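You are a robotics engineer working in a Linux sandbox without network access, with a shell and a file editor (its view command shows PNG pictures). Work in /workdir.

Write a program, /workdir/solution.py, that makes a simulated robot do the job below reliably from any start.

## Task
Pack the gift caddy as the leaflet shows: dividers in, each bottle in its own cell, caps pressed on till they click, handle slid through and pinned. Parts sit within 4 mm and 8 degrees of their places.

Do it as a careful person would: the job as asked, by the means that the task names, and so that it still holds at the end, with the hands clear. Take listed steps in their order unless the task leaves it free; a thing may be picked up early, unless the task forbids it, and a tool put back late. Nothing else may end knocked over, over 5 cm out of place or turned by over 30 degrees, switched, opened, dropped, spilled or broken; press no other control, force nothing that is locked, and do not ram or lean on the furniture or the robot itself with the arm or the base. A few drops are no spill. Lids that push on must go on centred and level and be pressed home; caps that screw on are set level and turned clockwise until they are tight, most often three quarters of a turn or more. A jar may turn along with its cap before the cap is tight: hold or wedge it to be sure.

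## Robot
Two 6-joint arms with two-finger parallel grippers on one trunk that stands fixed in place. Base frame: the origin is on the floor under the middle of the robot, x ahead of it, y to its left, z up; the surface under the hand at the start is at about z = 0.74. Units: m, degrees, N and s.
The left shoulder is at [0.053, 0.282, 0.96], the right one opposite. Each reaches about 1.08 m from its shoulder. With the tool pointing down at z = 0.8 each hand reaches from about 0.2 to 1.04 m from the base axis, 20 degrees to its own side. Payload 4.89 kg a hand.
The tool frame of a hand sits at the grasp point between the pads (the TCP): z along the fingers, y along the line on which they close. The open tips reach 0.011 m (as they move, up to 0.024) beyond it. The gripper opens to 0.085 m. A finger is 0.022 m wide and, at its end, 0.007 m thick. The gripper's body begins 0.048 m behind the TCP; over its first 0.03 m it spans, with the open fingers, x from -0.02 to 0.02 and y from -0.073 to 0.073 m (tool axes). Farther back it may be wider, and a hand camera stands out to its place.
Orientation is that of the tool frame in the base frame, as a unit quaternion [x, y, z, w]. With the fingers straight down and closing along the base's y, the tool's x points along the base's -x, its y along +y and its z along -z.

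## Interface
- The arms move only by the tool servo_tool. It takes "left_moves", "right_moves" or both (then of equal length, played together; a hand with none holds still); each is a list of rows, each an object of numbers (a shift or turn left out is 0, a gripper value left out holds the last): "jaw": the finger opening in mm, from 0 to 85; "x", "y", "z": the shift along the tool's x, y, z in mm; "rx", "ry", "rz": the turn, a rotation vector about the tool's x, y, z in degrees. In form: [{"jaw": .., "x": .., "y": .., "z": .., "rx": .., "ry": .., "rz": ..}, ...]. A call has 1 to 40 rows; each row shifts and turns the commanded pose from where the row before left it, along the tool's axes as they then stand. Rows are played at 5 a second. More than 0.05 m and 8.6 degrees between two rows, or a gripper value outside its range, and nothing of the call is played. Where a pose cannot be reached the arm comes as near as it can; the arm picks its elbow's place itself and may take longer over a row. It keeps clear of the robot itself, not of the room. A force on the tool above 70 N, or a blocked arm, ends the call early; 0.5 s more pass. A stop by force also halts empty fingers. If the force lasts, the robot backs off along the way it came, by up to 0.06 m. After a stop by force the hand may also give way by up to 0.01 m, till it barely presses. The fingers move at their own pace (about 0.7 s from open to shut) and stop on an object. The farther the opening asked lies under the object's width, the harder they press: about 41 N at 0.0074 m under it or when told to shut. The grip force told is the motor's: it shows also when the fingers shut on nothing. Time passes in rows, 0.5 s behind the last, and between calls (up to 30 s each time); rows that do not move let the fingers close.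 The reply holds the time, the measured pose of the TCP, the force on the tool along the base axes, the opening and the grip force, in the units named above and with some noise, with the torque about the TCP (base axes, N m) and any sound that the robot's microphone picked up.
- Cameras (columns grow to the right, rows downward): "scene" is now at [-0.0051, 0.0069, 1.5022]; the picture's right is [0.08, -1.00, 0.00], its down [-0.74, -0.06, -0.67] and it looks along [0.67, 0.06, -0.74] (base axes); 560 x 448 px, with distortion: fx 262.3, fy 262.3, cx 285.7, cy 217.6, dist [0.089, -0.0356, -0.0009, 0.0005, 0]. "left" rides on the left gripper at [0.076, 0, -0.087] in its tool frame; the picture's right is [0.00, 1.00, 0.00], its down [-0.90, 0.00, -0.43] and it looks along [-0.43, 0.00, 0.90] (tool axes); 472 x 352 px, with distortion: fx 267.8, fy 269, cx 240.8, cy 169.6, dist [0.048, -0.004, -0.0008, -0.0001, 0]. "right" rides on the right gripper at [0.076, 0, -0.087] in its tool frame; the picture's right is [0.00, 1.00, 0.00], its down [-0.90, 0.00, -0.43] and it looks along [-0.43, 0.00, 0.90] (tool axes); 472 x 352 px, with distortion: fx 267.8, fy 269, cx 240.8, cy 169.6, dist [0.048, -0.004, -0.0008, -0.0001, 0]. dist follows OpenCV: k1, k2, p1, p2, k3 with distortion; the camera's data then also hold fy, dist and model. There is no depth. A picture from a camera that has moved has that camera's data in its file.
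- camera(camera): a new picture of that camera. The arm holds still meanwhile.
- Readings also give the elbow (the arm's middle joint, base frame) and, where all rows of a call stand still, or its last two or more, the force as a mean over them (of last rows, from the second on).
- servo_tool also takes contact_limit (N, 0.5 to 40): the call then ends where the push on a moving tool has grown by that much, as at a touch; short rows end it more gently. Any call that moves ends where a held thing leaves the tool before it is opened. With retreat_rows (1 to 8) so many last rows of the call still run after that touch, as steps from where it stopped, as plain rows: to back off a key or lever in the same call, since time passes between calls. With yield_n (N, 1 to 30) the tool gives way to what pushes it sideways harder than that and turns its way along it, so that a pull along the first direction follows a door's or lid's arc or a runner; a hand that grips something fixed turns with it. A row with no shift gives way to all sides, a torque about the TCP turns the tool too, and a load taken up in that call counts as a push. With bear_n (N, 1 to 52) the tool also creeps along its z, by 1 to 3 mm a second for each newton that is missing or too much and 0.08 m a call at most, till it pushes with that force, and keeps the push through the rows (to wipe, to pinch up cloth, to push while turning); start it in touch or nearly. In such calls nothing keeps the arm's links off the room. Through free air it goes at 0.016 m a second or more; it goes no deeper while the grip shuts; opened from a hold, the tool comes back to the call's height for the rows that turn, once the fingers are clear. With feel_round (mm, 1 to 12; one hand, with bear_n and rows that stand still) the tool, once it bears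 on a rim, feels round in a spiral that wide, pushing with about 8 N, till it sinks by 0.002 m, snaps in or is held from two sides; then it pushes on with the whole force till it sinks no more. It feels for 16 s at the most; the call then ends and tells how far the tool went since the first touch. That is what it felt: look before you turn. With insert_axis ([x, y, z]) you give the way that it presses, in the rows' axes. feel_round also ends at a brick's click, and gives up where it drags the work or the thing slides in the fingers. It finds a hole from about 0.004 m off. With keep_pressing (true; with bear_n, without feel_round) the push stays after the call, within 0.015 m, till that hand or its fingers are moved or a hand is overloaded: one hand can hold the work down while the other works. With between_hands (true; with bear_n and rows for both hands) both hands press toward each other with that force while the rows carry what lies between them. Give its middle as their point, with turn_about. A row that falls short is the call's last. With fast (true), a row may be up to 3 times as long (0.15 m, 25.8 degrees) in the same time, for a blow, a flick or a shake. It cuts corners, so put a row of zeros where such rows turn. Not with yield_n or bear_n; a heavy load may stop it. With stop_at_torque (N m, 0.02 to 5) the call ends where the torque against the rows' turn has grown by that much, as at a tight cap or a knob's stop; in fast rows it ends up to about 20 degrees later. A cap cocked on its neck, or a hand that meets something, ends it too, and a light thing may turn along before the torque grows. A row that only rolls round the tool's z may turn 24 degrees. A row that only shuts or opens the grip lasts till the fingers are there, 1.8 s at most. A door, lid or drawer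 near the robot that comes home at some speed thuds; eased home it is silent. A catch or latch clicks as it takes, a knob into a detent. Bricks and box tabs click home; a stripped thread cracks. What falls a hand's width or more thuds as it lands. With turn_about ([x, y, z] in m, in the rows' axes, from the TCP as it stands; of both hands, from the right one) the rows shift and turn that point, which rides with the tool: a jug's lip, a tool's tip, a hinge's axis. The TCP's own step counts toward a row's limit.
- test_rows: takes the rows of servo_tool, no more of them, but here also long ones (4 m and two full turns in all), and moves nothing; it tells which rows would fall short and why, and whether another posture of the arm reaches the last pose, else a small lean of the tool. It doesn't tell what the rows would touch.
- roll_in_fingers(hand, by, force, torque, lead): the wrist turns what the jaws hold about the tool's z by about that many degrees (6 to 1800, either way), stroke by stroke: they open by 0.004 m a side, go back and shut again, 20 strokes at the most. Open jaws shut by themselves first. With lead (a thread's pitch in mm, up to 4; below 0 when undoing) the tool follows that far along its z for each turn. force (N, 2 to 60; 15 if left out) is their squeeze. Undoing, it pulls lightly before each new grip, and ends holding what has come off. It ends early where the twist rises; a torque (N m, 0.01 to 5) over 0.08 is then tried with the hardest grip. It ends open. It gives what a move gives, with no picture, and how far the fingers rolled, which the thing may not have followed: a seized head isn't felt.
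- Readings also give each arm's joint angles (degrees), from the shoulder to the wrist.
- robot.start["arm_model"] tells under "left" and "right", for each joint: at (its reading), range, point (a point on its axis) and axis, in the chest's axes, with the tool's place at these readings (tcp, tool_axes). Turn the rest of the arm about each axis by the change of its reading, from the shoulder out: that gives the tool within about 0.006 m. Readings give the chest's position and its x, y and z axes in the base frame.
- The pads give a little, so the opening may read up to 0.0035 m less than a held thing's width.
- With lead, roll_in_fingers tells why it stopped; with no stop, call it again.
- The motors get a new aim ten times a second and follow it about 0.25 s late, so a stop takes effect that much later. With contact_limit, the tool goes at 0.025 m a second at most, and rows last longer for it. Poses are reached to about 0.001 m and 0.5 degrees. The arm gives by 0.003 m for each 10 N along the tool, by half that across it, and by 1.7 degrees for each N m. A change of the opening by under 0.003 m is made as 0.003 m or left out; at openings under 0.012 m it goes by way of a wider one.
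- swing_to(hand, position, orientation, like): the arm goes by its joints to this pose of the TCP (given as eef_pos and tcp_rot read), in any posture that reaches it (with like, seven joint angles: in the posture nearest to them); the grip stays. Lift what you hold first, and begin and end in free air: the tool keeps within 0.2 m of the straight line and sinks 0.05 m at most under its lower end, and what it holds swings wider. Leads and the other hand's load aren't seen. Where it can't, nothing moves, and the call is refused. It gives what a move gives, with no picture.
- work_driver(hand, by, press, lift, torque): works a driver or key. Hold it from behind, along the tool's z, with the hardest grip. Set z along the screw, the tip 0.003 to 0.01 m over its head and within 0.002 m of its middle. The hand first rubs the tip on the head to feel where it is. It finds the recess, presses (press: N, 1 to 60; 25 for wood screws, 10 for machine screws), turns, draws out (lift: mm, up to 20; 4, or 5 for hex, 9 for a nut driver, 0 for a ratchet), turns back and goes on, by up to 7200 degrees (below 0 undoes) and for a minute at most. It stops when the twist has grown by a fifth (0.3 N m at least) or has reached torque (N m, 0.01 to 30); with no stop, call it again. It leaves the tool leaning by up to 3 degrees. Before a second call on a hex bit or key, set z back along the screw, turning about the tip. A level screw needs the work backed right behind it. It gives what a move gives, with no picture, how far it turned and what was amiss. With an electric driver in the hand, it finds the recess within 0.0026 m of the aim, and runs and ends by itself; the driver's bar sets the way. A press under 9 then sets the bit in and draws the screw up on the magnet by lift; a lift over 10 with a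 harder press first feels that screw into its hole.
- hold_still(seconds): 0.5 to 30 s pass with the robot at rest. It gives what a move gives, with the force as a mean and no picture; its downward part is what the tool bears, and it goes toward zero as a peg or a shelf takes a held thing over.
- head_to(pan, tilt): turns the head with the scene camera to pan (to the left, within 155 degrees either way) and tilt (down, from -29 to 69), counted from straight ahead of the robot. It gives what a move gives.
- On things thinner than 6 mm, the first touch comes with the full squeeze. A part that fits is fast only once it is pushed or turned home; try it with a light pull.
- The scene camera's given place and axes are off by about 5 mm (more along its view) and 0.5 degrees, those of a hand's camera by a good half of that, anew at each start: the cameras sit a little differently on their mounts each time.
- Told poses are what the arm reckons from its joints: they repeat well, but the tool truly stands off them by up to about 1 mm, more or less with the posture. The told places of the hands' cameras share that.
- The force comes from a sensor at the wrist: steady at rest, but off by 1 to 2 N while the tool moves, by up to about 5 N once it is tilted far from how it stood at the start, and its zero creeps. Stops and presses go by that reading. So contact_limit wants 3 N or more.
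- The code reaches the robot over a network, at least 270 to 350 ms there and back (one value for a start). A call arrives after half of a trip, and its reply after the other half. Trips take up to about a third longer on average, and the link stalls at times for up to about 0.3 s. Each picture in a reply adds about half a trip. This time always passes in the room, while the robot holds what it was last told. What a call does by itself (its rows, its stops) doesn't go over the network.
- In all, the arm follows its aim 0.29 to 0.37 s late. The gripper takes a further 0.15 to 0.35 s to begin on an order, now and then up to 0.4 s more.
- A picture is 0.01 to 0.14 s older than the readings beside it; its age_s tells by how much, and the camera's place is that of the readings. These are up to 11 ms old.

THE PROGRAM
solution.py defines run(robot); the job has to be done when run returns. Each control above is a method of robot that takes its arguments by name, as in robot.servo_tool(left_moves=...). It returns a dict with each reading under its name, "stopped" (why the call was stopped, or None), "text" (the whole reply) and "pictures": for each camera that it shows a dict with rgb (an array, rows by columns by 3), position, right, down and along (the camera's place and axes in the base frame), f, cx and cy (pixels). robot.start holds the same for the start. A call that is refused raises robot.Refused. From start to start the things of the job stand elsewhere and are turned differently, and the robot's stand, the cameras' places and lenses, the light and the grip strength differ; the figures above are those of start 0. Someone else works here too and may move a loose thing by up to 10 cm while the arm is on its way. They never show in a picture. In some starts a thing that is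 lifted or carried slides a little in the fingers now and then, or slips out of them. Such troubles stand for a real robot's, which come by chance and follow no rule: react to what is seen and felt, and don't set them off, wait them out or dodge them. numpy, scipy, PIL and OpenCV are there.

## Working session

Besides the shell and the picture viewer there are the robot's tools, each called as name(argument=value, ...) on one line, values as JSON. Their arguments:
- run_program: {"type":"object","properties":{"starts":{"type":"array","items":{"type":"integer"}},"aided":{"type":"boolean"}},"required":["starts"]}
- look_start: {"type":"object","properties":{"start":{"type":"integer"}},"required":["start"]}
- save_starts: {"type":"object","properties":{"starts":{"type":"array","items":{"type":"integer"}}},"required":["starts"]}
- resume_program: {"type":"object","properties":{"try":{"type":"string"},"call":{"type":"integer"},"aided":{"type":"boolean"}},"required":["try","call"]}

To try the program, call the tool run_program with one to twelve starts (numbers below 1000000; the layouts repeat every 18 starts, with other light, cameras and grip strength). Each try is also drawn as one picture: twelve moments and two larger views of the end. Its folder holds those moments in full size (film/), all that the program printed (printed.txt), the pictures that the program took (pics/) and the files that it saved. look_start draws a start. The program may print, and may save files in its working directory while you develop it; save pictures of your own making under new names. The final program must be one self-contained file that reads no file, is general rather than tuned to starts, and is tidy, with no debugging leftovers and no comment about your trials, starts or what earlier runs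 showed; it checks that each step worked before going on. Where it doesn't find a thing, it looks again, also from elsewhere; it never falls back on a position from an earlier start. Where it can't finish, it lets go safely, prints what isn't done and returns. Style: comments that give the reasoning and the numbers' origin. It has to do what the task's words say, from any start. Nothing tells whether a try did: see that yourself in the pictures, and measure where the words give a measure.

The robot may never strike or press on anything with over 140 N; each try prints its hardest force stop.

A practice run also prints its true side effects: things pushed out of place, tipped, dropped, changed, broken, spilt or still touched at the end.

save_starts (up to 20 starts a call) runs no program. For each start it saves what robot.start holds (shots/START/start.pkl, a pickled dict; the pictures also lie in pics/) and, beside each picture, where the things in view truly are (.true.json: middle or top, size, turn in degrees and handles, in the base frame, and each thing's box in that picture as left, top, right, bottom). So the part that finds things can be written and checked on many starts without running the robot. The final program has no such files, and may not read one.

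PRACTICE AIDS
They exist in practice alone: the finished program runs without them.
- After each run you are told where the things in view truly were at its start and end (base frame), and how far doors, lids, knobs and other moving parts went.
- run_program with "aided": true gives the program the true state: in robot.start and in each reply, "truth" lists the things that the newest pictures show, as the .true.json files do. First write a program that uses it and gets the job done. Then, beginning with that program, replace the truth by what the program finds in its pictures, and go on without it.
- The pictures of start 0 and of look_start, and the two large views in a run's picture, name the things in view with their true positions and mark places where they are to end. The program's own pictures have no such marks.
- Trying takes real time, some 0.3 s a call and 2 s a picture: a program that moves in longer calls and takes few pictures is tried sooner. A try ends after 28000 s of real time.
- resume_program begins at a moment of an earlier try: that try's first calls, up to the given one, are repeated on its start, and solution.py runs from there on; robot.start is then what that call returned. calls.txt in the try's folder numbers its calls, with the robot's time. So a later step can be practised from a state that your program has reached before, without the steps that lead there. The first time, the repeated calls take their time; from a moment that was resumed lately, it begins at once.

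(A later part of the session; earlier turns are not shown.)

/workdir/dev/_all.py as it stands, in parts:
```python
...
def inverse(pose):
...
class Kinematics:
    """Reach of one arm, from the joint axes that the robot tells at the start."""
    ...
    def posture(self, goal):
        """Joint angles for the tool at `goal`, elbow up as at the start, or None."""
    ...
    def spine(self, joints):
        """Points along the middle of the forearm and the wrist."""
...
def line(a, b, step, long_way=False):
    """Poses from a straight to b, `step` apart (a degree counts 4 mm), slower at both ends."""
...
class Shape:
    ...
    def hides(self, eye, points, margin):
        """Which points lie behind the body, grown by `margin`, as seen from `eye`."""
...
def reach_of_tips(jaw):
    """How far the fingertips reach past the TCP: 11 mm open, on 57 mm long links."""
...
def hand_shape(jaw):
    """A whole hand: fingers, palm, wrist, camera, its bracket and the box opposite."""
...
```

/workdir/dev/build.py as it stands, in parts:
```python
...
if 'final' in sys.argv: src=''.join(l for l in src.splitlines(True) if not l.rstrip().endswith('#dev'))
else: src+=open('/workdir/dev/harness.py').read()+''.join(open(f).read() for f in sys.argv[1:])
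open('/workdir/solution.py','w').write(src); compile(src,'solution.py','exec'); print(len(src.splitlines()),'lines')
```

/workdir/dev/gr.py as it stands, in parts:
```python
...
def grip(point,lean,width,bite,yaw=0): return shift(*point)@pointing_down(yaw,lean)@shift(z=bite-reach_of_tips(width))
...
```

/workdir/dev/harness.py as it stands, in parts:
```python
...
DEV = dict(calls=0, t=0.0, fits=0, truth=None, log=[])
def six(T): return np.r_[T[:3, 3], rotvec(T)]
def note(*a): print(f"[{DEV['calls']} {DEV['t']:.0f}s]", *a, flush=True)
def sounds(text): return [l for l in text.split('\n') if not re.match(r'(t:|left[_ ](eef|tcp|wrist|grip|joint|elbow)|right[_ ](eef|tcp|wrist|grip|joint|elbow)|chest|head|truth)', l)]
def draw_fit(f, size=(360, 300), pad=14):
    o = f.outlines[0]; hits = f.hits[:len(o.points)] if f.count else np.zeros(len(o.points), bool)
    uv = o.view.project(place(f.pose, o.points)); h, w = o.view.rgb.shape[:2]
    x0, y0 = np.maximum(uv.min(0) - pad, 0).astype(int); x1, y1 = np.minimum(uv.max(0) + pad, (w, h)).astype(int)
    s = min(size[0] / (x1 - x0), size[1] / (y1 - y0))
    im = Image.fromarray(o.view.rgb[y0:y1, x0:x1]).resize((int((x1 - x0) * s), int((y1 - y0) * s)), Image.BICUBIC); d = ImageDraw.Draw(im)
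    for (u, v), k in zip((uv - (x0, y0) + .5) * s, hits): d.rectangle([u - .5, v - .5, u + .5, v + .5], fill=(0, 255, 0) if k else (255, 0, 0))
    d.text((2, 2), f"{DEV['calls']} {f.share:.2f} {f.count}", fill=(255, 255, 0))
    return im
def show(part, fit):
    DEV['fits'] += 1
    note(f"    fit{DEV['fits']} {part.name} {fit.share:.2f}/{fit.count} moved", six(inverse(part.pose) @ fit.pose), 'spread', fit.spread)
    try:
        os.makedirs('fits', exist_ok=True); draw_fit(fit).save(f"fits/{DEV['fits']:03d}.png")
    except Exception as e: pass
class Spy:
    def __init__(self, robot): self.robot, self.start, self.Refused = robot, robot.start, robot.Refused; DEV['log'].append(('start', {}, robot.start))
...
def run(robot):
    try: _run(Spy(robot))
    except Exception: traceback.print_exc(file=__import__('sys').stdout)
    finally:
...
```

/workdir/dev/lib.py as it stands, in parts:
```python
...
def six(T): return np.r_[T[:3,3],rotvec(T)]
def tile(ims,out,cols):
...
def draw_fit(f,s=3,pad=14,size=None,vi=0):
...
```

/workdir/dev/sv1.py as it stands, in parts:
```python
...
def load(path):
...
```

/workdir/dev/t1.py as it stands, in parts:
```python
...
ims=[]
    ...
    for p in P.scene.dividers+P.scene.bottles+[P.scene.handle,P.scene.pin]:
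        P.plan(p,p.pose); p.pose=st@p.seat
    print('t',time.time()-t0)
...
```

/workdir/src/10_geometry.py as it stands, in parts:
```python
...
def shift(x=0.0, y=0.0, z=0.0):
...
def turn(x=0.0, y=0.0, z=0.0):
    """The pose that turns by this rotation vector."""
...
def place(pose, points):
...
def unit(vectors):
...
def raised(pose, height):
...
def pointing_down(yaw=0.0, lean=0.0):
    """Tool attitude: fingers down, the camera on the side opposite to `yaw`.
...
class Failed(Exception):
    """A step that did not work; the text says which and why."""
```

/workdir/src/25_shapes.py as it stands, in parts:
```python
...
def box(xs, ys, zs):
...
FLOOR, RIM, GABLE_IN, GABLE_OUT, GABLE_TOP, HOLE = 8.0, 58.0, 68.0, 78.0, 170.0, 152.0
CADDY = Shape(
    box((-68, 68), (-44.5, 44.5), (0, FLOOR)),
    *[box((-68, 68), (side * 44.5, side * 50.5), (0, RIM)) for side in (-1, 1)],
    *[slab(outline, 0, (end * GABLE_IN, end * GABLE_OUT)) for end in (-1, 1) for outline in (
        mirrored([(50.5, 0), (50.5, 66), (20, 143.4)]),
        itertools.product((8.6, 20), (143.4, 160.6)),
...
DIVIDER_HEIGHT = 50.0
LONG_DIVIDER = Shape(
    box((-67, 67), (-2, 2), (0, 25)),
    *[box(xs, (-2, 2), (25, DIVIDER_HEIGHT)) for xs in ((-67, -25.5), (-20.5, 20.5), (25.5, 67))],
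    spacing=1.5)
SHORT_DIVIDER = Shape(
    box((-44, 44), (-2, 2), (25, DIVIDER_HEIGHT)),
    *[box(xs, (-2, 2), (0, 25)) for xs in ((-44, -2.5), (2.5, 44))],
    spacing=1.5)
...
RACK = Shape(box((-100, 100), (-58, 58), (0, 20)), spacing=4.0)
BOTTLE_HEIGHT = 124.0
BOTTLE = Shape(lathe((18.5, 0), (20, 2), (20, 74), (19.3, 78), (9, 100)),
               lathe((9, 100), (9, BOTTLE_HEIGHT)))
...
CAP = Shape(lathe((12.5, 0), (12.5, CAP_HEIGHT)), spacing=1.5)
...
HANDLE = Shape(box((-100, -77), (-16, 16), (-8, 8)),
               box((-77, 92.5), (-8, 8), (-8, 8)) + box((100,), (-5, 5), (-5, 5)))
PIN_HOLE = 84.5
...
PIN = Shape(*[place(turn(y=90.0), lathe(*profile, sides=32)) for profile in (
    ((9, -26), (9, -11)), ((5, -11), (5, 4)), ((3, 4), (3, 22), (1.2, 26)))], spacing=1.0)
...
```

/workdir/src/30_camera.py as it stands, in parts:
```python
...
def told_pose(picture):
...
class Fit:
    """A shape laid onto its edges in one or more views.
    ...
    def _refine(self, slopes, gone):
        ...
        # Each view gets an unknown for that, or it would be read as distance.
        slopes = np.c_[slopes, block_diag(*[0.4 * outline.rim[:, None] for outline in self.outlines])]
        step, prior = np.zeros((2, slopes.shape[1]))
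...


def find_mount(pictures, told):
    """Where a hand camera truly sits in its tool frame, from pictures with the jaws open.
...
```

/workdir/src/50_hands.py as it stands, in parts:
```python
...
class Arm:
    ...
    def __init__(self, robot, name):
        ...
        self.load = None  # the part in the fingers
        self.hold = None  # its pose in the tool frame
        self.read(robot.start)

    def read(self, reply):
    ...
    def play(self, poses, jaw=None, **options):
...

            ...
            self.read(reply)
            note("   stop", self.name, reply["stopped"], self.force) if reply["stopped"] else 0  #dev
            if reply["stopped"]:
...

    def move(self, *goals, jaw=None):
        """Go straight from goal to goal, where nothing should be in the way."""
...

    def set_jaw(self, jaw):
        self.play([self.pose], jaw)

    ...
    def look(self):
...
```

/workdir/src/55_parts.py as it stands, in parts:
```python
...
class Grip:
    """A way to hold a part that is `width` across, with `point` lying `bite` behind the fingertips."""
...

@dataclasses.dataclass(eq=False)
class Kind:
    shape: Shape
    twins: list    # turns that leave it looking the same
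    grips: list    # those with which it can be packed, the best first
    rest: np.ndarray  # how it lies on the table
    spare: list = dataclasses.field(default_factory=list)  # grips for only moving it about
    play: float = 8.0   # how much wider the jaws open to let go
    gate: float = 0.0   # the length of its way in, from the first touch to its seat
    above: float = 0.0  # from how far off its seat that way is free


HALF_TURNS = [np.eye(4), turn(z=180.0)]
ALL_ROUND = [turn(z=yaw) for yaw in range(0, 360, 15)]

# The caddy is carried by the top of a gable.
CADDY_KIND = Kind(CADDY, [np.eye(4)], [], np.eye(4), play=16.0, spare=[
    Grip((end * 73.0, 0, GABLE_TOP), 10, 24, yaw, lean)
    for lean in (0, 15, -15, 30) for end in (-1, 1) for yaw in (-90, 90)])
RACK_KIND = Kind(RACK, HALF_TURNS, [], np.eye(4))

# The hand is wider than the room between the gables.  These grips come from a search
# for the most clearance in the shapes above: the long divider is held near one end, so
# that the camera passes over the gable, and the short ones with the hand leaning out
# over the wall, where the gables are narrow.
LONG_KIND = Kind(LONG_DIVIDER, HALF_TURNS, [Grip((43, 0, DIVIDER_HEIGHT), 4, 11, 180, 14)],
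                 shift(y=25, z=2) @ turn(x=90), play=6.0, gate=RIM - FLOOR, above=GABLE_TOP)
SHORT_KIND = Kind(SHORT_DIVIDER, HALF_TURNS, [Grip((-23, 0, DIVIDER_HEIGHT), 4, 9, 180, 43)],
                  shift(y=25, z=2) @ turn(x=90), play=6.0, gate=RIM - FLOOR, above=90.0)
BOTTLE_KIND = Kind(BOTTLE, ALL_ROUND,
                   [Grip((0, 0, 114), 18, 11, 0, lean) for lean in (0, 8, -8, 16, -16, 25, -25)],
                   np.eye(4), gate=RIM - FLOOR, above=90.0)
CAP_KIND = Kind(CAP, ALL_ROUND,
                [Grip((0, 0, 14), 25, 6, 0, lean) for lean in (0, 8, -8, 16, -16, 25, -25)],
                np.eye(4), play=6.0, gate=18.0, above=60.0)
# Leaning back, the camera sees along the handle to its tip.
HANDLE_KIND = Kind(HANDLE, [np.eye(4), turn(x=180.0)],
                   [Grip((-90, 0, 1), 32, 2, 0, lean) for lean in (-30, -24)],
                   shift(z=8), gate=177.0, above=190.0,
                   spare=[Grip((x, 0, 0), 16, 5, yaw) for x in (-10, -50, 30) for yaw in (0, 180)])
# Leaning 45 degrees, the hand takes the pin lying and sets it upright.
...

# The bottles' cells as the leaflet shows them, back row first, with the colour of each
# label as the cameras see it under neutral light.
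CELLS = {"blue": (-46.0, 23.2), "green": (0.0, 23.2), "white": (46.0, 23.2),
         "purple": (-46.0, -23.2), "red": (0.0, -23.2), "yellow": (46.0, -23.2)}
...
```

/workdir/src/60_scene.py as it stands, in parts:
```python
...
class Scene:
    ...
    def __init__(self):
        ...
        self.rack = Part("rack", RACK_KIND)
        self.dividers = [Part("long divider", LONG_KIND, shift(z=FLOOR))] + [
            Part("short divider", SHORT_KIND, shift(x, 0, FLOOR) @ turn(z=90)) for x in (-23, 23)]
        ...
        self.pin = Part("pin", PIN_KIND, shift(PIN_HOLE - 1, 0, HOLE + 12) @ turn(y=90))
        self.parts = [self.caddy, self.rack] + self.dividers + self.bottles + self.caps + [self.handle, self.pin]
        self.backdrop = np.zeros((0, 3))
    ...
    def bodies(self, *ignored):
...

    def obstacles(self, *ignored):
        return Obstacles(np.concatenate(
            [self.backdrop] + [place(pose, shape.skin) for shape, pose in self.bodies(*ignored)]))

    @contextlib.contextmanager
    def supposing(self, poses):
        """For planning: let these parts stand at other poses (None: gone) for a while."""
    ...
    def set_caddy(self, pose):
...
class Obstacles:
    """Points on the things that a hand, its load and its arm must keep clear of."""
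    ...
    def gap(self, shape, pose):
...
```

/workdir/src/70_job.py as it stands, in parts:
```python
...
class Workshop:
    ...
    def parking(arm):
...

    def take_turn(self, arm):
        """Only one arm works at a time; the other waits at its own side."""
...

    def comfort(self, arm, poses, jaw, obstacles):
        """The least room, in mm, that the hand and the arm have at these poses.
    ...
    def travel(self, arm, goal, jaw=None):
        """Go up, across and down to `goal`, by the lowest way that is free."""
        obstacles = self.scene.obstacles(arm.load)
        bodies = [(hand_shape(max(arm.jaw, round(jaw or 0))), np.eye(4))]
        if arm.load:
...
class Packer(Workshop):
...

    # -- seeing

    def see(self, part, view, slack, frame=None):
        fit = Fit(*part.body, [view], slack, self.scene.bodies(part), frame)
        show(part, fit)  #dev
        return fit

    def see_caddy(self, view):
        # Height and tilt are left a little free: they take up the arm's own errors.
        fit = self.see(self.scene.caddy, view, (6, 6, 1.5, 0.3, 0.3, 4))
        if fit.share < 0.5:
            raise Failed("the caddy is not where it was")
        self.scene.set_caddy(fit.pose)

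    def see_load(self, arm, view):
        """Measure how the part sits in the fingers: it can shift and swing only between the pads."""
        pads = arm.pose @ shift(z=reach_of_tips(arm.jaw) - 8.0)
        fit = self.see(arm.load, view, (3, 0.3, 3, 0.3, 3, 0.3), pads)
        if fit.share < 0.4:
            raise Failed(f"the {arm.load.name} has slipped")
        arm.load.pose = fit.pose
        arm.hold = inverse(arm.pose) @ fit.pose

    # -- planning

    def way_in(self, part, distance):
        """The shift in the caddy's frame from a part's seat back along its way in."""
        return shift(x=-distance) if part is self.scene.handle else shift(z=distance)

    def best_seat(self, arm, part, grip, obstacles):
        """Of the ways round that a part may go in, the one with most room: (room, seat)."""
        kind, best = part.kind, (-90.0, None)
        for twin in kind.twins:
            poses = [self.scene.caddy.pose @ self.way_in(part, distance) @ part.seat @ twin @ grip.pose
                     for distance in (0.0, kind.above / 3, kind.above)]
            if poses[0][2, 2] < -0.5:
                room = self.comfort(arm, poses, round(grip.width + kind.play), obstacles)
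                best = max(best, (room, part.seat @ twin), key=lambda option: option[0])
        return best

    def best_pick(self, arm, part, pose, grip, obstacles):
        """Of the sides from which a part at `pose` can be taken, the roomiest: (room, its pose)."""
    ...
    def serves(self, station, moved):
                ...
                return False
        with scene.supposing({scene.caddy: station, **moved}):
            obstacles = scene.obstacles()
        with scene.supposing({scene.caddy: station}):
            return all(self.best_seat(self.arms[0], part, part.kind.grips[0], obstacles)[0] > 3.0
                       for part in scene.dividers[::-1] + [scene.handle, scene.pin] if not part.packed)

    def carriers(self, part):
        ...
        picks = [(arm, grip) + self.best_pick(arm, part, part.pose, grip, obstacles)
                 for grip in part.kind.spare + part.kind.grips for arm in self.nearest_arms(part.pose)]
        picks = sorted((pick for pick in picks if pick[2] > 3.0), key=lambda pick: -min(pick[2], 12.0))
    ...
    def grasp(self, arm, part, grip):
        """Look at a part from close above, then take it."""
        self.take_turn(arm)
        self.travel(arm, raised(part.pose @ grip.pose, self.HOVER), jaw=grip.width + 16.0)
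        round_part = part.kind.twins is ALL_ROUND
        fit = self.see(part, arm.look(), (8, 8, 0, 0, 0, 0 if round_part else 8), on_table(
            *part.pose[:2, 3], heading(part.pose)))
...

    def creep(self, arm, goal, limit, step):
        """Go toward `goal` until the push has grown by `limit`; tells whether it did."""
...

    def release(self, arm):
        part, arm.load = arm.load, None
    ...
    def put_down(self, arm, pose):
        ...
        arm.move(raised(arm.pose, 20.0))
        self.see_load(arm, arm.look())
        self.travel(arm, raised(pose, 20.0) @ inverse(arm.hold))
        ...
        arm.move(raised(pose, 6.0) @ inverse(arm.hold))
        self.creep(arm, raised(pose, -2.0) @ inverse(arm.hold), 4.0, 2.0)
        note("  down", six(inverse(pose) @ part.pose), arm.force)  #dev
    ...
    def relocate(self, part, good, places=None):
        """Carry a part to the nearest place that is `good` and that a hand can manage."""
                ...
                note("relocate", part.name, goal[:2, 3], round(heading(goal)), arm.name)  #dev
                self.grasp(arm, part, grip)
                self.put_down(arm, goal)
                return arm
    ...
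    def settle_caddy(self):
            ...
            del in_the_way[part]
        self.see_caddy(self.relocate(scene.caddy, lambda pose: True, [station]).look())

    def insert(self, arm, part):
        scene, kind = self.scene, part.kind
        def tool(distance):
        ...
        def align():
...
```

```bash
cd /workdir && cat > dev/t4.py <<'E'
from lib import *
import _all
F=_all.Fit
def spy(*a,**k):
    f=F(*a,**k); print('   share',round(f.share,2),f.count,six(inverse(f.pose)),f.spread); f.share=1; ims.append(draw_fit(f,size=(700,300))); return f
_all.Fit=spy; ims=[]
for s in (0,5):
    log=pickle.load(open(f'runs/006_start{s}/log.pkl','rb')); st=log[0][2]
    for h in ('left','right'):
        told=inverse(Kinematics(st,h).tool)@told_pose(st['pictures'][h])
        find_mount([r['pictures'][h] for t,c,r in log if c==h and t in('start','survey')],told)
tile(ims,'pics/a.png',2)
E
python3 dev/t4.py; sed -i 's/block_diag(\*\[0.4 /block_diag(*[0.00 /' src/30_camera.py;  python3 dev/t4.py; sed -i 's/block_diag(\*\[0.00 /block_diag(*[0.4 /' src/30_camera.py; sed -n '/^def find_mount/,$p' src/30_camera.py; cat dev/pad3.py | head -40
```

```text
   share 1.0 210 [-1.24  0.9   1.56  0.12  0.02 -0.03] [0.1  0.18 0.16 0.19 0.34 0.25]
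   share 1.0 210 [-1.24  0.89  1.56  0.13  0.02 -0.03] [0.1  0.09 0.16 0.19 0.34 0.25]
def find_mount(pictures, told):
    """Where a hand camera truly sits in its tool frame, from pictures with the jaws open.

    The told place is some millimetres off.  The fingers are the one thing that
    stands still in these pictures, so their mean shows them on a smooth ground.
    """
    edges = []
    for side in (-1, 1):
        for a, b in (((-10.75, 42.55, -23), (-10.75, 42.55, 5)),    # the rubber's far edge
                     ((-7, 42.55, 11), (6.5, 42.55, 11)),           # its tip
                     ((11, 44.3, -25), (11, 44.3, 5)),              # between rubber and grey plate
                     ((11, 49.3, -25), (11, 49.3, -4)),             # the plate's back
                     ((11, 44.8, -26.2), (11, 48.6, -26.2))):       # and its root
            a, b = np.multiply((a, b), (1, side, 1))
            edges += [(point, unit(b - a), (0.6, 0, -0.8), (-0.6, 0, 0.8))
                      for point in np.linspace(a, b, int(np.linalg.norm(b - a)) + 2)]
    marks = Shape()
    marks.edges = np.array(edges)
    view = View(dict(pictures[0], rgb=np.mean([picture["rgb"] for picture in pictures], axis=0)), told)
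    view.table = np.zeros(view.rgb.shape[:2], np.float32)
    fit = Fit(marks, np.eye(4), [view], (10, 10, 10, 1.5, 1.5, 1.5))
    if fit.share < 0.8:
        raise Failed("a hand camera does not see its own fingers")
    return inverse(fit.pose) @ told

from lib import *
import os
def matches(views):
    sift = cv2.SIFT_create(contrastThreshold=0.01, enable_precise_upscale=True); F=[]
    for view in views:
        keys, looks = sift.detectAndCompute(cv2.cvtColor(view.rgb, cv2.COLOR_RGB2GRAY), None)
        F.append((view.rays([key.pt for key in keys]), looks))
    pairs=[]
    for i, j in itertools.combinations(range(len(views)), 2):
        for best, second in cv2.BFMatcher().knnMatch(F[i][1], F[j][1], k=2):
            a, b = F[i][0][best.queryIdx], F[j][0][best.trainIdx]
            if best.distance < 0.75 * second.distance and np.linalg.norm(a - b) > 0.02: pairs.append(np.r_[i, j, a, b])
    return np.array(pairs)
def misses(told,s,pairs):
    poses = told @ nudge(s)
    first, second = poses[pairs[:, 0].astype(int)], poses[pairs[:, 1].astype(int)]
    a = np.einsum("nij,nj->ni", first[:, :3, :3], pairs[:, 2:5]); b = np.einsum("nij,nj->ni", second[:, :3, :3], pairs[:, 5:8])
    base = second[:, :3, 3] - first[:, :3, 3]
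    return 268 * (np.cross(a, b) * base).sum(1) / np.sqrt((np.cross(base, a) ** 2 + np.cross(base, b) ** 2).sum(1))
def lines(p):
    hy=42.55
    return [((-11+p[0],hy,-23),(-11+p[0],hy,5)), ((-7,hy,10.7+p[1]),(6.5,hy,10.7+p[1])), ((11,43.9+p[2],-25),(11,43.9+p[2],5)),
            ((11,49.55+p[3],-25),(11,49.55+p[3],-4)), ((11,44.8,-26.5+p[4]),(11,48.6,-26.5+p[4]))]
N=(28,14,30,20,6)
def pts(p): return np.concatenate([np.linspace(a,b,n)*(1,s,1) for s in (-1,1) for (a,b),n in zip(lines(p),N)])
ID=np.concatenate([[k+5*s]*n for s in (0,1) for k,n in enumerate(N)])
class Marks(Shape):
    def __init__(s):
        s.planes=[]; P=pts(np.zeros(5)); al=np.concatenate([[unit(np.subtract(b,a))]*n for q in (-1,1) for (a,b),n in zip(lines(np.zeros(5)),N)])
        f=np.tile([.6,0,-.8],(len(P),1)); s.edges=np.stack([P,al,f,-f],1)
sets=[]
for path in [f'runs/006_start{s}' for s in (0,1,3,5,7,11)]+['runs/005_start2']+sorted(glob.glob('runs/007_start*')):
    log=pickle.load(open(path+'/log.pkl','rb'))
    for h in ('left','right'):
        L=[r for t,c,r in log if c==h and t in('start','survey','cal','tilt')]
        vs=[View(r['pictures'][h]) for r in L]
        ms=[inverse(tcp_of(r,h))@v.told for r,v in zip(L,vs)]
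        told=ms[0]@nudge(np.mean([six(inverse(ms[0])@m) for m in ms],0))
        p=dict(L[0]['pictures'][h]); p['rgb']=np.mean([r['pictures'][h]['rgb'] for r in L],0)
        v=View(p); v.pose=told; v.table=np.zeros(v.rgb.shape[:2],np.float32)Traceback (most recent call last):
    typemode, rawmode, color_modes = _fromarray_typemap[typekey]
                                     ~~~~~~~~~~~~~~~~~~^^^^^^^^^
KeyError: ((1, 1, 3), '<f8')

The above exception was the direct cause of the following exception:

Traceback (most recent call last):
  File "/workdir/dev/t4.py", line 11, in <module>
    find_mount([r['pictures'][h] for t,c,r in log if c==h and t in('start','survey')],told)
    ~~~~~~~~~~^^^^^^^^^^^^^^^^^^^^^^^^^^^^^^^^^^^^^^^^^^^^^^^^^^^^^^^^^^^^^^^^^^^^^^^^^^^^^
  File "/workdir/dev/_all.py", line 619, in find_mount
    fit = Fit(marks, np.eye(4), [view], (10, 10, 10, 1.5, 1.5, 1.5))
  File "/workdir/dev/t4.py", line 5, in spy
    f=F(*a,**k); print('   share',round(f.share,2),f.count,six(inverse(f.pose)),f.spread); f.share=1; ims.append(draw_fit(f,size=(700,300))); return f
                                                                                                                 ~~~~~~~~^^^^^^^^^^^^^^^^^^
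  File "/workdir/dev/lib.py", line 26, in draw_fit
    im=Image.fromarray(o.view.rgb[y0:y1,x0:x1]).resize((int((x1-x0)*s),int((y1-y0)*s)),Image.BICUBIC); d=ImageDraw.Draw(im)
       ~~~~~~~~~~~~~~~^^^^^^^^^^^^^^^^^^^^^^^^^
TypeError: Cannot handle this data type: (1, 1, 3), <f8
Traceback (most recent call last):
KeyError: ((1, 1, 3), '<f8')

The above exception was the direct cause of the following exception:

Traceback (most recent call last):
  File "/workdir/dev/t4.py", line 11, in <module>
    find_mount([r['pictures'][h] for t,c,r in log if c==h and t in('start','survey')],told)
    ~~~~~~~~~~^^^^^^^^^^^^^^^^^^^^^^^^^^^^^^^^^^^^^^^^^^^^^^^^^^^^^^^^^^^^^^^^^^^^^^^^^^^^^
  File "/workdir/dev/_all.py", line 619, in find_mount
    fit = Fit(marks, np.eye(4), [view], (10, 10, 10, 1.5, 1.5, 1.5))
  File "/workdir/dev/t4.py", line 5, in spy
    f=F(*a,**k); print('   share',round(f.share,2),f.count,six(inverse(f.pose)),f.spread); f.share=1; ims.append(draw_fit(f,size=(700,300))); return f
                                                                                                                 ~~~~~~~~^^^^^^^^^^^^^^^^^^
  File "/workdir/dev/lib.py", line 26, in draw_fit
    im=Image.fromarray(o.view.rgb[y0:y1,x0:x1]).resize((int((x1-x0)*s),int((y1-y0)*s)),Image.BICUBIC); d=ImageDraw.Draw(im)
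       ~~~~~~~~~~~~~~~^^^^^^^^^^^^^^^^^^^^^^^^^
TypeError: Cannot handle this data type: (1, 1, 3), <f8
```

View /workdir/pics/a.png

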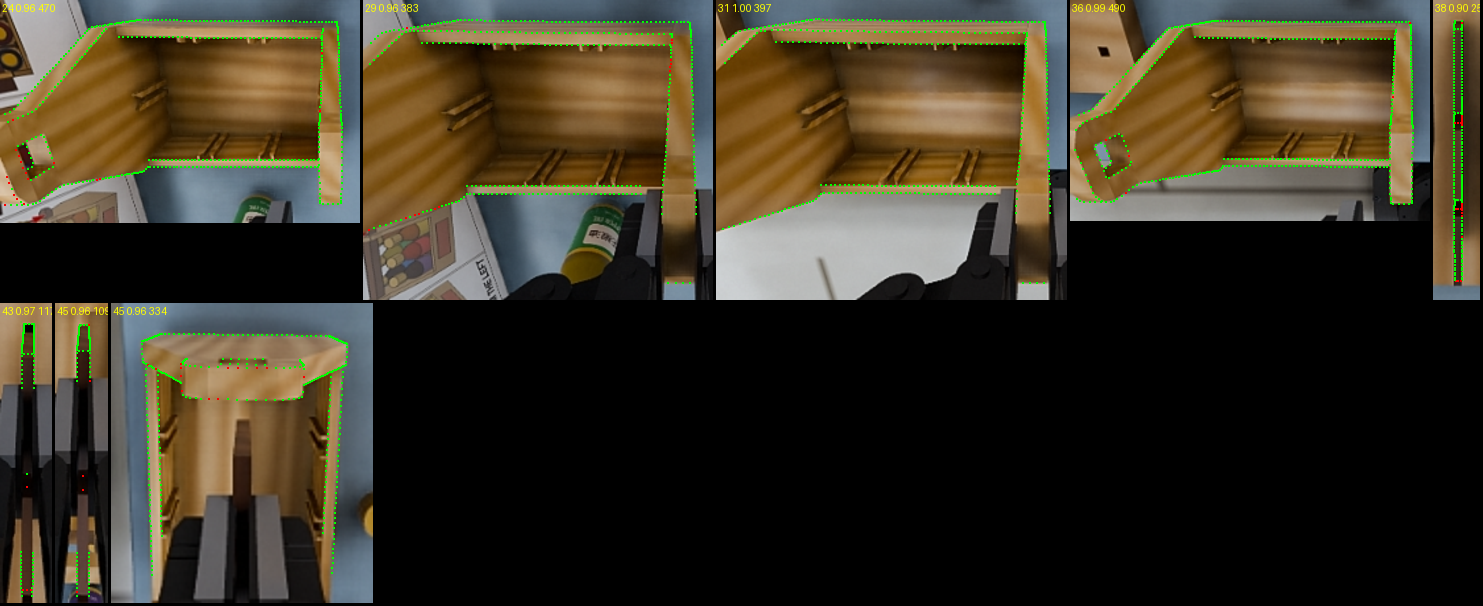

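```bash
cd /workdir && cat > dev/t4.py <<'E'
from lib import *
import _all
F=_all.Fit
def spy(*a,**k):
    f=F(*a,**k); print('  ',round(f.share,2),f.count,six(inverse(f.pose)),end=''); f.share=1; return f
_all.Fit=spy
for s in (0,1,3,5,7,11):
    log=pickle.load(open(f'runs/006_start{s}/log.pkl','rb')); st=log[0][2]
    for h in ('left','right'):
        told=inverse(Kinematics(st,h).tool)@told_pose(st['pictures'][h])
        find_mount([r['pictures'][h] for t,c,r in log if c==h and t in('start','survey')],told)
    print()
E
python3 dev/t4.py; sed -i 's/block_diag(\*\[0.4 /block_diag(*[0.00 /' src/30_camera.py;  python3 dev/t4.py; sed -i 's/block_diag(\*\[0.00 /block_diag(*[0.4 /' src/30_camera.py
```

```text
   1.0 210 [-1.24  0.9   1.56  0.12  0.02 -0.03]   1.0 210 [ 2.09 -1.14 -0.38 -0.19 -0.22  0.03]
   1.0 210 [ 0.48 -0.11  2.98 -0.4  -0.56  0.3 ]   1.0 210 [ 2.29 -0.6  -4.44 -0.06 -0.22  0.25]
   1.0 210 [-1.59  2.29 -0.29  0.13  0.07 -0.21]   1.0 210 [ 1.44 -0.85 -3.48  0.1  -0.27 -0.1 ]
   1.0 210 [-2.94  0.16  2.2  -0.33 -0.34  0.22]   1.0 210 [ 1.46 -1.41 -2.03 -0.24 -0.53 -0.06]
   1.0 210 [-2.35  1.99  1.09  0.13  0.19 -0.29]   1.0 210 [-0.91  1.74  1.    0.16 -0.02 -0.14]
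   1.0 210 [-4.58  2.26  7.4  -0.23 -0.03 -0.13]   1.0 210 [-0.56 -2.42  6.35 -0.36  0.16 -0.15]
   1.0 210 [-1.24  0.89  1.56  0.13  0.02 -0.03]   1.0 210 [ 2.09 -1.14 -0.38 -0.19 -0.22  0.03]
   1.0 210 [ 0.48 -0.13  2.98 -0.4  -0.57  0.29]   1.0 210 [ 2.29 -0.63 -4.44 -0.05 -0.22  0.24]
   1.0 210 [-1.59  2.25 -0.28  0.14  0.07 -0.22]   1.0 210 [ 1.44 -0.86 -3.48  0.11 -0.27 -0.1 ]
   1.0 210 [-2.94  0.15  2.2  -0.33 -0.34  0.21]   1.0 210 [ 1.46 -1.41 -2.04 -0.24 -0.53 -0.06]
   1.0 210 [-2.35  2.    1.09  0.12  0.19 -0.29]   1.0 210 [-0.91  1.73  1.    0.16 -0.02 -0.14]
   1.0 210 [-4.58  2.23  7.4  -0.22 -0.02 -0.14]   1.0 210 [-0.56 -2.43  6.35 -0.36  0.17 -0.15]
```

```bash
cd /workdir && python3 - <<'E'
s=open('src/30_camera.py').read()
s=s.replace("(10, 10, 10, 1.5, 1.5, 1.5)","(11, 11, 14, 1.5, 1.5, 1.5)")
open('src/30_camera.py','w').write(s)

s=open('src/50_hands.py').read()
s=s.replace('''    def set_jaw(self, jaw):''','''    def feel(self, goals, limit, step=5.0):
        """Go slowly through these goals; tells whether the push grew by `limit` on the way."""
        legs = [line(a, b, step) for a, b in zip([self.pose] + goals, goals)]
        return bool(self.play([pose for leg in legs for pose in leg], contact_limit=limit))

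    def skin(self, pose, joints):
        """Points on the hand and the forearm, for the other arm to keep clear of."""
        ball = Obstacles.ARM_RADIUS * unit(np.array(box(*[(-1, 0, 1)] * 3), float))
        return np.r_[place(pose, hand_shape(self.jaw).skin[::3]),
                     (self.kinematics.spine(joints)[:, None] + ball).reshape(-1, 3)]

    def set_jaw(self, jaw):''')
s=s.replace("        self.hold = None  # its pose in the tool frame\n","        self.hold = None  # its pose in the tool frame\n        self.grip = None  # how it was taken\n")
s=s.replace('''note("   stop", self.name, reply["stopped"], self.force)''','''note("   stop", self.name, reply["stopped"][:75], self.force)''')
open('src/50_hands.py','w').write(s)

s=open('src/55_parts.py').read()
a=s.index("@dataclasses.dataclass(eq=False)\nclass Kind"); b=s.index("# The bottles' cells")
s=s[:a]+'''@dataclasses.dataclass(eq=False)
class Kind:
    shape: Shape
    twins: list        # turns that leave it looking the same
    rest: np.ndarray   # how it lies on the table
    grips: list = ()   # those with which it can be packed, the best first
    spare: list = ()   # grips for only moving it about
    way: list = ()     # its offsets from the seat on the way in; the last is just short of touching
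    play: float = 8.0  # how much wider the jaws open to let go
    watched: bool = False  # its own hand's camera sees it end-on, so the other must help


HALF_TURNS = [np.eye(4), turn(z=180.0)]
ALL_ROUND = [turn(z=yaw) for yaw in range(0, 360, 15)]
LEANS = (0, 8, -8, 16, -16, 25, -25, 35, -35)

# The caddy is carried by the top of a gable.
CADDY_KIND = Kind(CADDY, [np.eye(4)], np.eye(4), play=16.0, spare=[
    Grip((end * 73.0, 0, GABLE_TOP), 10, 24, yaw, lean)
    for lean in (0, 15, -15, 30) for end in (-1, 1) for yaw in (-90, 90)])
RACK_KIND = Kind(RACK, HALF_TURNS, np.eye(4))

# The hand is wider than the room between the gables.  These grips come from a search
# for the most clearance in the shapes above: the long divider is held near one end, so
# that the camera passes over the gable, and the short ones with the hand leaning out
# over the wall, where the gables are narrow.  The long divider has only 1 mm to spare
# between the gables; turned by 20 degrees, it has 8 while it passes their tops.
LONG_KIND = Kind(LONG_DIVIDER, HALF_TURNS, shift(y=25, z=2) @ turn(x=90),
                 [Grip((43, 0, DIVIDER_HEIGHT), 4, 11, 180, 14)], play=6.0, watched=True,
                 way=[shift(z=172) @ turn(z=20), shift(z=148) @ turn(z=20), shift(z=145), shift(z=58)])
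SHORT_KIND = Kind(SHORT_DIVIDER, HALF_TURNS, shift(y=25, z=2) @ turn(x=90),
                  [Grip((-23, 0, DIVIDER_HEIGHT), 4, 9, 180, 43)], play=6.0, watched=True,
                  way=[shift(z=80), shift(z=57)])
BOTTLE_KIND = Kind(BOTTLE, ALL_ROUND, np.eye(4), [Grip((0, 0, 114), 18, 11, 0, lean) for lean in LEANS],
                   way=[shift(z=110), shift(z=57)])
CAP_KIND = Kind(CAP, ALL_ROUND, np.eye(4), [Grip((0, 0, 14), 25, 6, 0, lean) for lean in LEANS],
                play=6.0, way=[shift(z=45), shift(z=24)])
# Leaning back a little, the camera sees along the handle to the caddy.
HANDLE_KIND = Kind(HANDLE, [np.eye(4), turn(x=180.0)], shift(z=8),
                   [Grip((-91, 0, 0), 32, 3, 0, lean) for lean in (-15, -25, -5)],
                   [Grip((x, 0, 0), 16, 5, yaw) for x in (-10, -50, 30) for yaw in (0, 180)],
                   way=[shift(x=-200), shift(x=-183)], watched=True)
# Leaning 45 degrees, the hand takes the pin lying and sets it upright.
PIN_KIND = Kind(PIN, [turn(x=roll) for roll in range(0, 360, 15)], shift(z=9),
                [Grip((-19, 0, 0), 18, 1, 180, 45)], [Grip((-19, 0, 0), 18, 6, yaw) for yaw in (0, 180)],
                way=[shift(z=50), shift(z=27)], watched=True)


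@dataclasses.dataclass(eq=False)
class Part:
    name: str
    kind: Kind
    base: "Part" = None      # the part that takes it
    seat: np.ndarray = None  # its place in that part's frame
    pose: np.ndarray = None  # where it was last seen
    packed: bool = False

    @property
    def body(self):
        return self.kind.shape, self.pose

    def way_in(self, seat):
        """Its poses on the way in, the seat last."""
        way = [offset @ seat for offset in self.kind.way] + [seat]
        if self.kind is BOTTLE_KIND:
            # The end cells leave 2 mm to the gables, so their bottles come in 7 mm from them.
            way[:1] = shift(x=-0.15 * seat[0, 3]) @ way[0], shift(z=-5.0) @ way[0]
        return [self.base.pose @ pose for pose in way]


'''+s[b:]
open('src/55_parts.py','w').write(s)

s=open('src/60_scene.py').read()
a=s.index("        self.dividers = "); b=s.index("        self.parts = ")
s=s[:a]+'''        self.dividers = [Part("long divider", LONG_KIND, self.caddy, shift(z=FLOOR))] + [
            Part("short divider", SHORT_KIND, self.caddy, shift(x, 0, FLOOR) @ turn(z=90)) for x in (-23, 23)]
        self.bottles = [Part(name + " bottle", BOTTLE_KIND, self.caddy, shift(*cell, FLOOR))
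                        for name, cell in CELLS.items()]
        self.caps = [Part("cap", CAP_KIND, bottle, shift(z=BOTTLE_HEIGHT - 18.0)) for bottle in self.bottles]
        self.handle = Part("handle", HANDLE_KIND, self.caddy, shift(-1, 0, HOLE))
        self.pin = Part("pin", PIN_KIND, self.handle, shift(PIN_HOLE, 0, 12) @ turn(y=90))
'''+s[b:]
s=s.replace('''    def obstacles(self, *ignored):
        return Obstacles(np.concatenate(
            [self.backdrop] + [place(pose, shape.skin) for shape, pose in self.bodies(*ignored)]))
''','''    def obstacles(self, *ignored, more=()):
        return Obstacles(np.concatenate(
            [self.backdrop, *more] + [place(pose, shape.skin) for shape, pose in self.bodies(*ignored)]))
''')
open('src/60_scene.py','w').write(s)

s=open('src/70_job.py').read()
a=s.index("    def take_turn("); b=s.index("    def comfort(")
s=s[:a]+'''    def other(self, arm):
        return self.arms[1 - self.arms.index(arm)]

    def park(self, arm):
        if gap(arm.pose, self.parking(arm))[0] > 20.0:
            self.travel(arm, self.parking(arm))

'''+s[b:]
s=s.replace("        obstacles = self.scene.obstacles(arm.load)\n","        other = self.other(arm)\n        obstacles = self.scene.obstacles(arm.load, more=[other.skin(other.pose, other.joints)])\n")
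a=s.index("    # -- seeing"); b=s.index("    def best_pick(")
s=s[:a]+'''    # -- seeing

    def see(self, part, views, slack, frame=None):
        fit = Fit(*part.body, views, slack, self.scene.bodies(part), frame)
        show(part, fit)  #dev
        return fit

    def caddy_in(self, view):
        # Height and tilt are left a little free: they take up the arm's own errors.
        fit = self.see(self.scene.caddy, [view], (6, 6, 2, 0.4, 0.4, 4))
        if fit.share < 0.5:
            raise Failed("the caddy is not where it was")
        return fit.pose

    def views_of_caddy(self, arm, watcher=None):
        """A picture from each hand; the caddy in both ties the second to the first."""
        views = [arm.look()]
        self.scene.set_caddy(self.caddy_in(views[0]))
        if watcher:
            views.append(watcher.look())
            views[1].hands.append((hand_shape(arm.jaw), arm.pose))
            views[1].pose = self.scene.caddy.pose @ inverse(self.caddy_in(views[1])) @ views[1].pose
        return views

    def see_load(self, arm, views):
        """Measure how the part sits in the fingers: it can shift and swing only between the pads."""
        pads = arm.pose @ shift(z=reach_of_tips(arm.jaw) - 8.0)
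        fit = self.see(arm.load, views, (3, 0.3, 3, 0.3, 3, 0.3), pads)
        if fit.share < 0.4:
            raise Failed(f"the {arm.load.name} has slipped")
        arm.load.pose = fit.pose
        arm.hold = inverse(arm.pose) @ fit.pose
        note("    hold vs grip", six(arm.hold @ arm.grip.pose))  #dev

    # -- planning

    def best_seat(self, arm, part, grip, obstacles):
        """Of the ways round that a part may go in, the one with most room: (room, seat)."""
        best = (-90.0, None)
        for twin in part.kind.twins:
            poses = [pose @ grip.pose for pose in part.way_in(part.seat @ twin)[::-1]]
            if poses[0][2, 2] < -0.5:
                room = self.comfort(arm, poses, round(grip.width + part.kind.play), obstacles)
                best = max(best, (room, part.seat @ twin), key=lambda option: option[0])
        return best

    def lookout(self, arm, part, grip):
        """A pose from which the other hand sees a part go in from the side, or None."""
        watcher, way = self.other(arm), part.way_in(part.seat)
        tools = [pose @ grip.pose for pose in (way[0], way[-2], way[-1], part.pose, raised(part.pose, 200.0))]
        obstacles = self.scene.obstacles(more=[
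            arm.skin(tool, joints) for tool in tools if (joints := arm.kinematics.posture(tool)) is not None])
        edges = place(way[-2], part.kind.shape.edges[:, 0])
        edges = edges[:: len(edges) // 60]
        target = (edges.mean(0) + place(self.scene.caddy.pose, (0, 0, 110))) / 2.0
        screens = self.scene.bodies(part) + [(hand_shape(round(grip.width)), tools[1])]
        options = []
        for yaw, dip, distance in itertools.product(range(0, 360, 15), (25, 40), (280, 340)):
            # The camera looks 25 degrees across its own tool.
            pose = pointing_down(yaw, dip - 65.0)
            camera = pose @ watcher.mount
            eye = target - distance * camera[:3, 2]
            pose[:3, 3] = eye - camera[:3, 3]
            across = abs(unit(edges.mean(0) - eye) @ tools[1][:3, 1])
            if across > 0.4 and self.comfort(watcher, [pose], 85, obstacles) > 25.0:
                hidden = np.any([shape.hides(place(inverse(at), eye), place(inverse(at), edges), 1.0)
                                 for shape, at in screens], axis=0)
                options.append((across * (1.0 - hidden.mean()) / distance, pose))
        note("lookout", len(options), options and round(280 * max(o[0] for o in options), 2))  #dev
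        return max(options, key=lambda option: option[0])[1] if options else None

'''+s[b:]
s=s.replace('''        with scene.supposing({scene.caddy: station, **moved}):
            obstacles = scene.obstacles()
        with scene.supposing({scene.caddy: station}):
            return all(self.best_seat(self.arms[0], part, part.kind.grips[0], obstacles)[0] > 3.0
''','''        with scene.supposing({scene.caddy: station, **moved}):
            obstacles = scene.obstacles()
            scene.handle.pose = station @ scene.handle.seat
            return all(self.best_seat(self.arms[0], part, part.kind.grips[0], obstacles)[0] > 3.0
''')
s=s.replace("for grip in part.kind.spare + part.kind.grips for","for grip in (*part.kind.spare, *part.kind.grips) for")
s=s.replace("        self.take_turn(arm)\n","").replace("self.see(part, arm.look(), (8","self.see(part, [arm.look()], (8").replace("self.see_load(arm, arm.look())","self.see_load(arm, [arm.look()])")
a=s.index("    def creep("); b=s.index("    def release(")
s=s[:a]+s[b:]
s=s.replace("self.creep(arm, raised(pose, -2.0) @ inverse(arm.hold), 4.0, 2.0)","arm.feel([raised(pose, -2.0) @ inverse(arm.hold)], 4.0, 2.0)")
s=s.replace("                self.grasp(arm, part, grip)\n                self.put_down","                self.park(self.other(arm))\n                self.grasp(arm, part, grip)\n                self.put_down")
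s=s.replace("self.see_caddy(self.relocate(scene.caddy, lambda pose: True, [station]).look())","self.views_of_caddy(self.relocate(scene.caddy, lambda pose: True, [station]))")
a=s.index("    def insert(")
s=s[:a]+'''    def align(self, arm, watcher):
        part = arm.load
        views = self.views_of_caddy(arm, watcher)
        if part.base is not self.scene.caddy:
            part.base.pose = self.see(part.base, views, (2, 2, 0.5, 0, 0, 0)).pose
        self.see_load(arm, views)
        note("  off", six(inverse(part.base.pose @ part.seat) @ part.pose))  #dev

    def insert(self, arm, part, watcher):
        def tools():
            return [pose @ inverse(arm.hold) for pose in part.way_in(part.seat)]

        arm.move(raised(arm.pose, 30.0))
        self.travel(arm, tools()[0])
        self.align(arm, watcher)
        arm.feel(tools()[1:-1], 8.0)
        self.align(arm, watcher)
        gate, seat = tools()[-2:]
        inward = unit((seat - gate)[:3, 3])
        length = gap(gate, seat)[0]

        def along(distance):
            return shift(*(inward * distance)) @ gate

        poses = line(arm.pose, along(3.0), 3.0) + line(along(3.0), along(min(16.0, length - 6.0)), 2.0) \\
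            + line(along(min(16.0, length - 6.0)), along(length - 5.0), 5.0) + line(along(length - 5.0), along(length + 2.0), 2.0)
        arm.play(poses, contact_limit=8.0)
        note("  end", six(inverse(part.base.pose @ part.seat) @ part.pose), arm.force)  #dev
        if part.kind is CAP_KIND:
            for _ in range(8):
                arm.play(line(arm.pose, raised(arm.pose, -4.0), 1.0), contact_limit=20.0)
                note("  press", six(inverse(part.base.pose @ part.seat) @ part.pose), arm.force)  #dev
                if arm.force[2] > 45.0 or "click" in arm.text:
                    break
        self.release(arm)
        part.packed, part.pose = True, part.base.pose @ part.seat
        arm.move(shift(*(-inward * 4.0)) @ raised(arm.pose, 60.0))
        self.see(part, self.views_of_caddy(arm, watcher), (2, 2, 4, 0, 0, 0))

    def pack(self, part):
        plan = self.plan(part, part.pose)
        if plan is None:
            self.relocate(part, lambda pose: self.plan(part, pose))
            plan = self.plan(part, part.pose)
        arm, grip, part.pose, part.seat = plan
        lookout = self.lookout(arm, part, grip) if part.kind.watched else None
        if lookout is None:
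            self.park(self.other(arm))
        else:
            if self.comfort(self.other(arm), [lookout], 85, Obstacles(arm.skin(arm.pose, arm.joints))) < 30.0:
                self.park(arm)
            self.travel(self.other(arm), lookout, jaw=85.0)
        self.grasp(arm, part, grip)
        self.insert(arm, part, None if lookout is None else self.other(arm))

    def steps(self):
        scene = self.scene
        return [self.survey, self.settle_caddy] + [
            functools.partial(self.pack, part) for part in scene.parts[2:]]


def run(robot):
    packer = Packer(robot)
    for number, step in enumerate(packer.steps()):
        checkpoint(packer, number)  #dev
        step()
'''
open('src/70_job.py','w').write(s)

s=open('dev/harness.py').read()
s=s.replace('''def note(*a): print(f"[{DEV['calls']} {DEV['t']:.0f}s]", *a, flush=True)''','''def note(*a):
    if 'file' not in DEV: DEV['file'] = open('log.txt', 'w')
    print(f"[{DEV['calls']} {DEV['t']:.0f}s]", *a, flush=True, file=DEV['file'])
def checkpoint(packer, number):
    note('=== step', number)
    robots = [packer.robot] + [a.robot for a in packer.arms]
    packer.robot = packer.arms[0].robot = packer.arms[1].robot = None
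    try: pickle.dump(dump(packer), open(f"state{number:02d}_call{DEV['calls']}.pkl", 'wb'))
    finally: packer.robot, packer.arms[0].robot, packer.arms[1].robot = robots
def dump(packer):
    S = packer.scene
    return dict(arms=[{k: v for k, v in vars(a).items() if k in ('told_mount', 'mount', 'gains')} for a in packer.arms],
                parts=[dict(pose=p.pose, seat=p.seat, packed=p.packed, base=p.base and S.parts.index(p.base)) for p in S.parts], backdrop=S.backdrop, top=S.top)
def restore(packer, d):
    S = packer.scene
    for a, v in zip(packer.arms, d['arms']): vars(a).update(v)
    for p, v in zip(S.parts, d['parts']): vars(p).update(v); p.base = None if v['base'] is None else S.parts[v['base']]
    S.backdrop, S.top = d['backdrop'], d['top']''')
s=s.replace("r'(t:|left[_ ](eef|tcp|wrist|grip|joint|elbow)|right[_ ](eef|tcp|wrist|grip|joint|elbow)|","r'(t:|stopped in|(left|right)[_ ](eef|tcp|wrist|grip|joint|elbow|mean)|")
s=s.replace("    except Exception: traceback.print_exc(file=__import__('sys').stdout)","    except Exception as e: note(traceback.format_exc()); print('EXC', repr(e)[:200], 'call', DEV['calls'])")
s=s.replace("""        os.makedirs('fits', exist_ok=True); draw_fit(fit).save(f"fits/{DEV['fits']:03d}.png")""","""        os.makedirs('fits', exist_ok=True); ims = [draw_fit(fit, k) for k in range(len(fit.outlines))]
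        W = Image.new('RGB', (sum(i.width for i in ims), max(i.height for i in ims)))
        for k, i in enumerate(ims): W.paste(i, (sum(j.width for j in ims[:k]), 0))
        W.save(f"fits/{DEV['fits']:03d}.png")""")
s=s.replace("def draw_fit(f, size=(360, 300), pad=14):\n    o = f.outlines[0]; hits = f.hits[:len(o.points)] if","def draw_fit(f, k=0, size=(330, 270), pad=18):\n    o = f.outlines[k]; hits = f.hits[sum(len(q.points) for q in f.outlines[:k]):][:len(o.points)] if")
s=s.replace("""f"{DEV['calls']} {f.share:.2f} {f.count}\"""","""f"#{DEV['fits']} {f.share:.2f}\"""")
open('dev/harness.py','w').write(s)
E
python3 dev/build.py && sed -i "s/P.plan(p,p.pose); p.pose=st@p.seat/pl=P.plan(p,p.pose)\n        if pl and p.kind.watched: p.pose,p.seat=pl[2:]; lo=P.lookout(pl[0],p,pl[1]); print('lookout',lo is not None and six(lo)[:3],end='; ')\n        p.pose=p.base.pose@p.seat/" dev/t1.py && python3 dev/t1.py 0
```

```text
1565 lines
1565 lines
t 26.072540521621704 5936

serves as is False
station [535. 195.] -90.0 14.67647409439087 24.920593695718367 []
long divider 7.4 left; lookout [340.8 194.6 966.1]; short divider 4.6 left; lookout [604.5  85.4 938.7]; short divider 4.6 left; lookout [633.5  84.5 938.7]; blue bottle 8.4 right; green bottle 21.0 left; white bottle 8.4 right; purple bottle 8.4 right; red bottle 13.2 right; yellow bottle 8.4 right; handle 3.3 left; lookout [395.6 291.3 970.5]; pin 12.5 left; lookout [395.5 153.8 989.7]; t 19.707075595855713
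```

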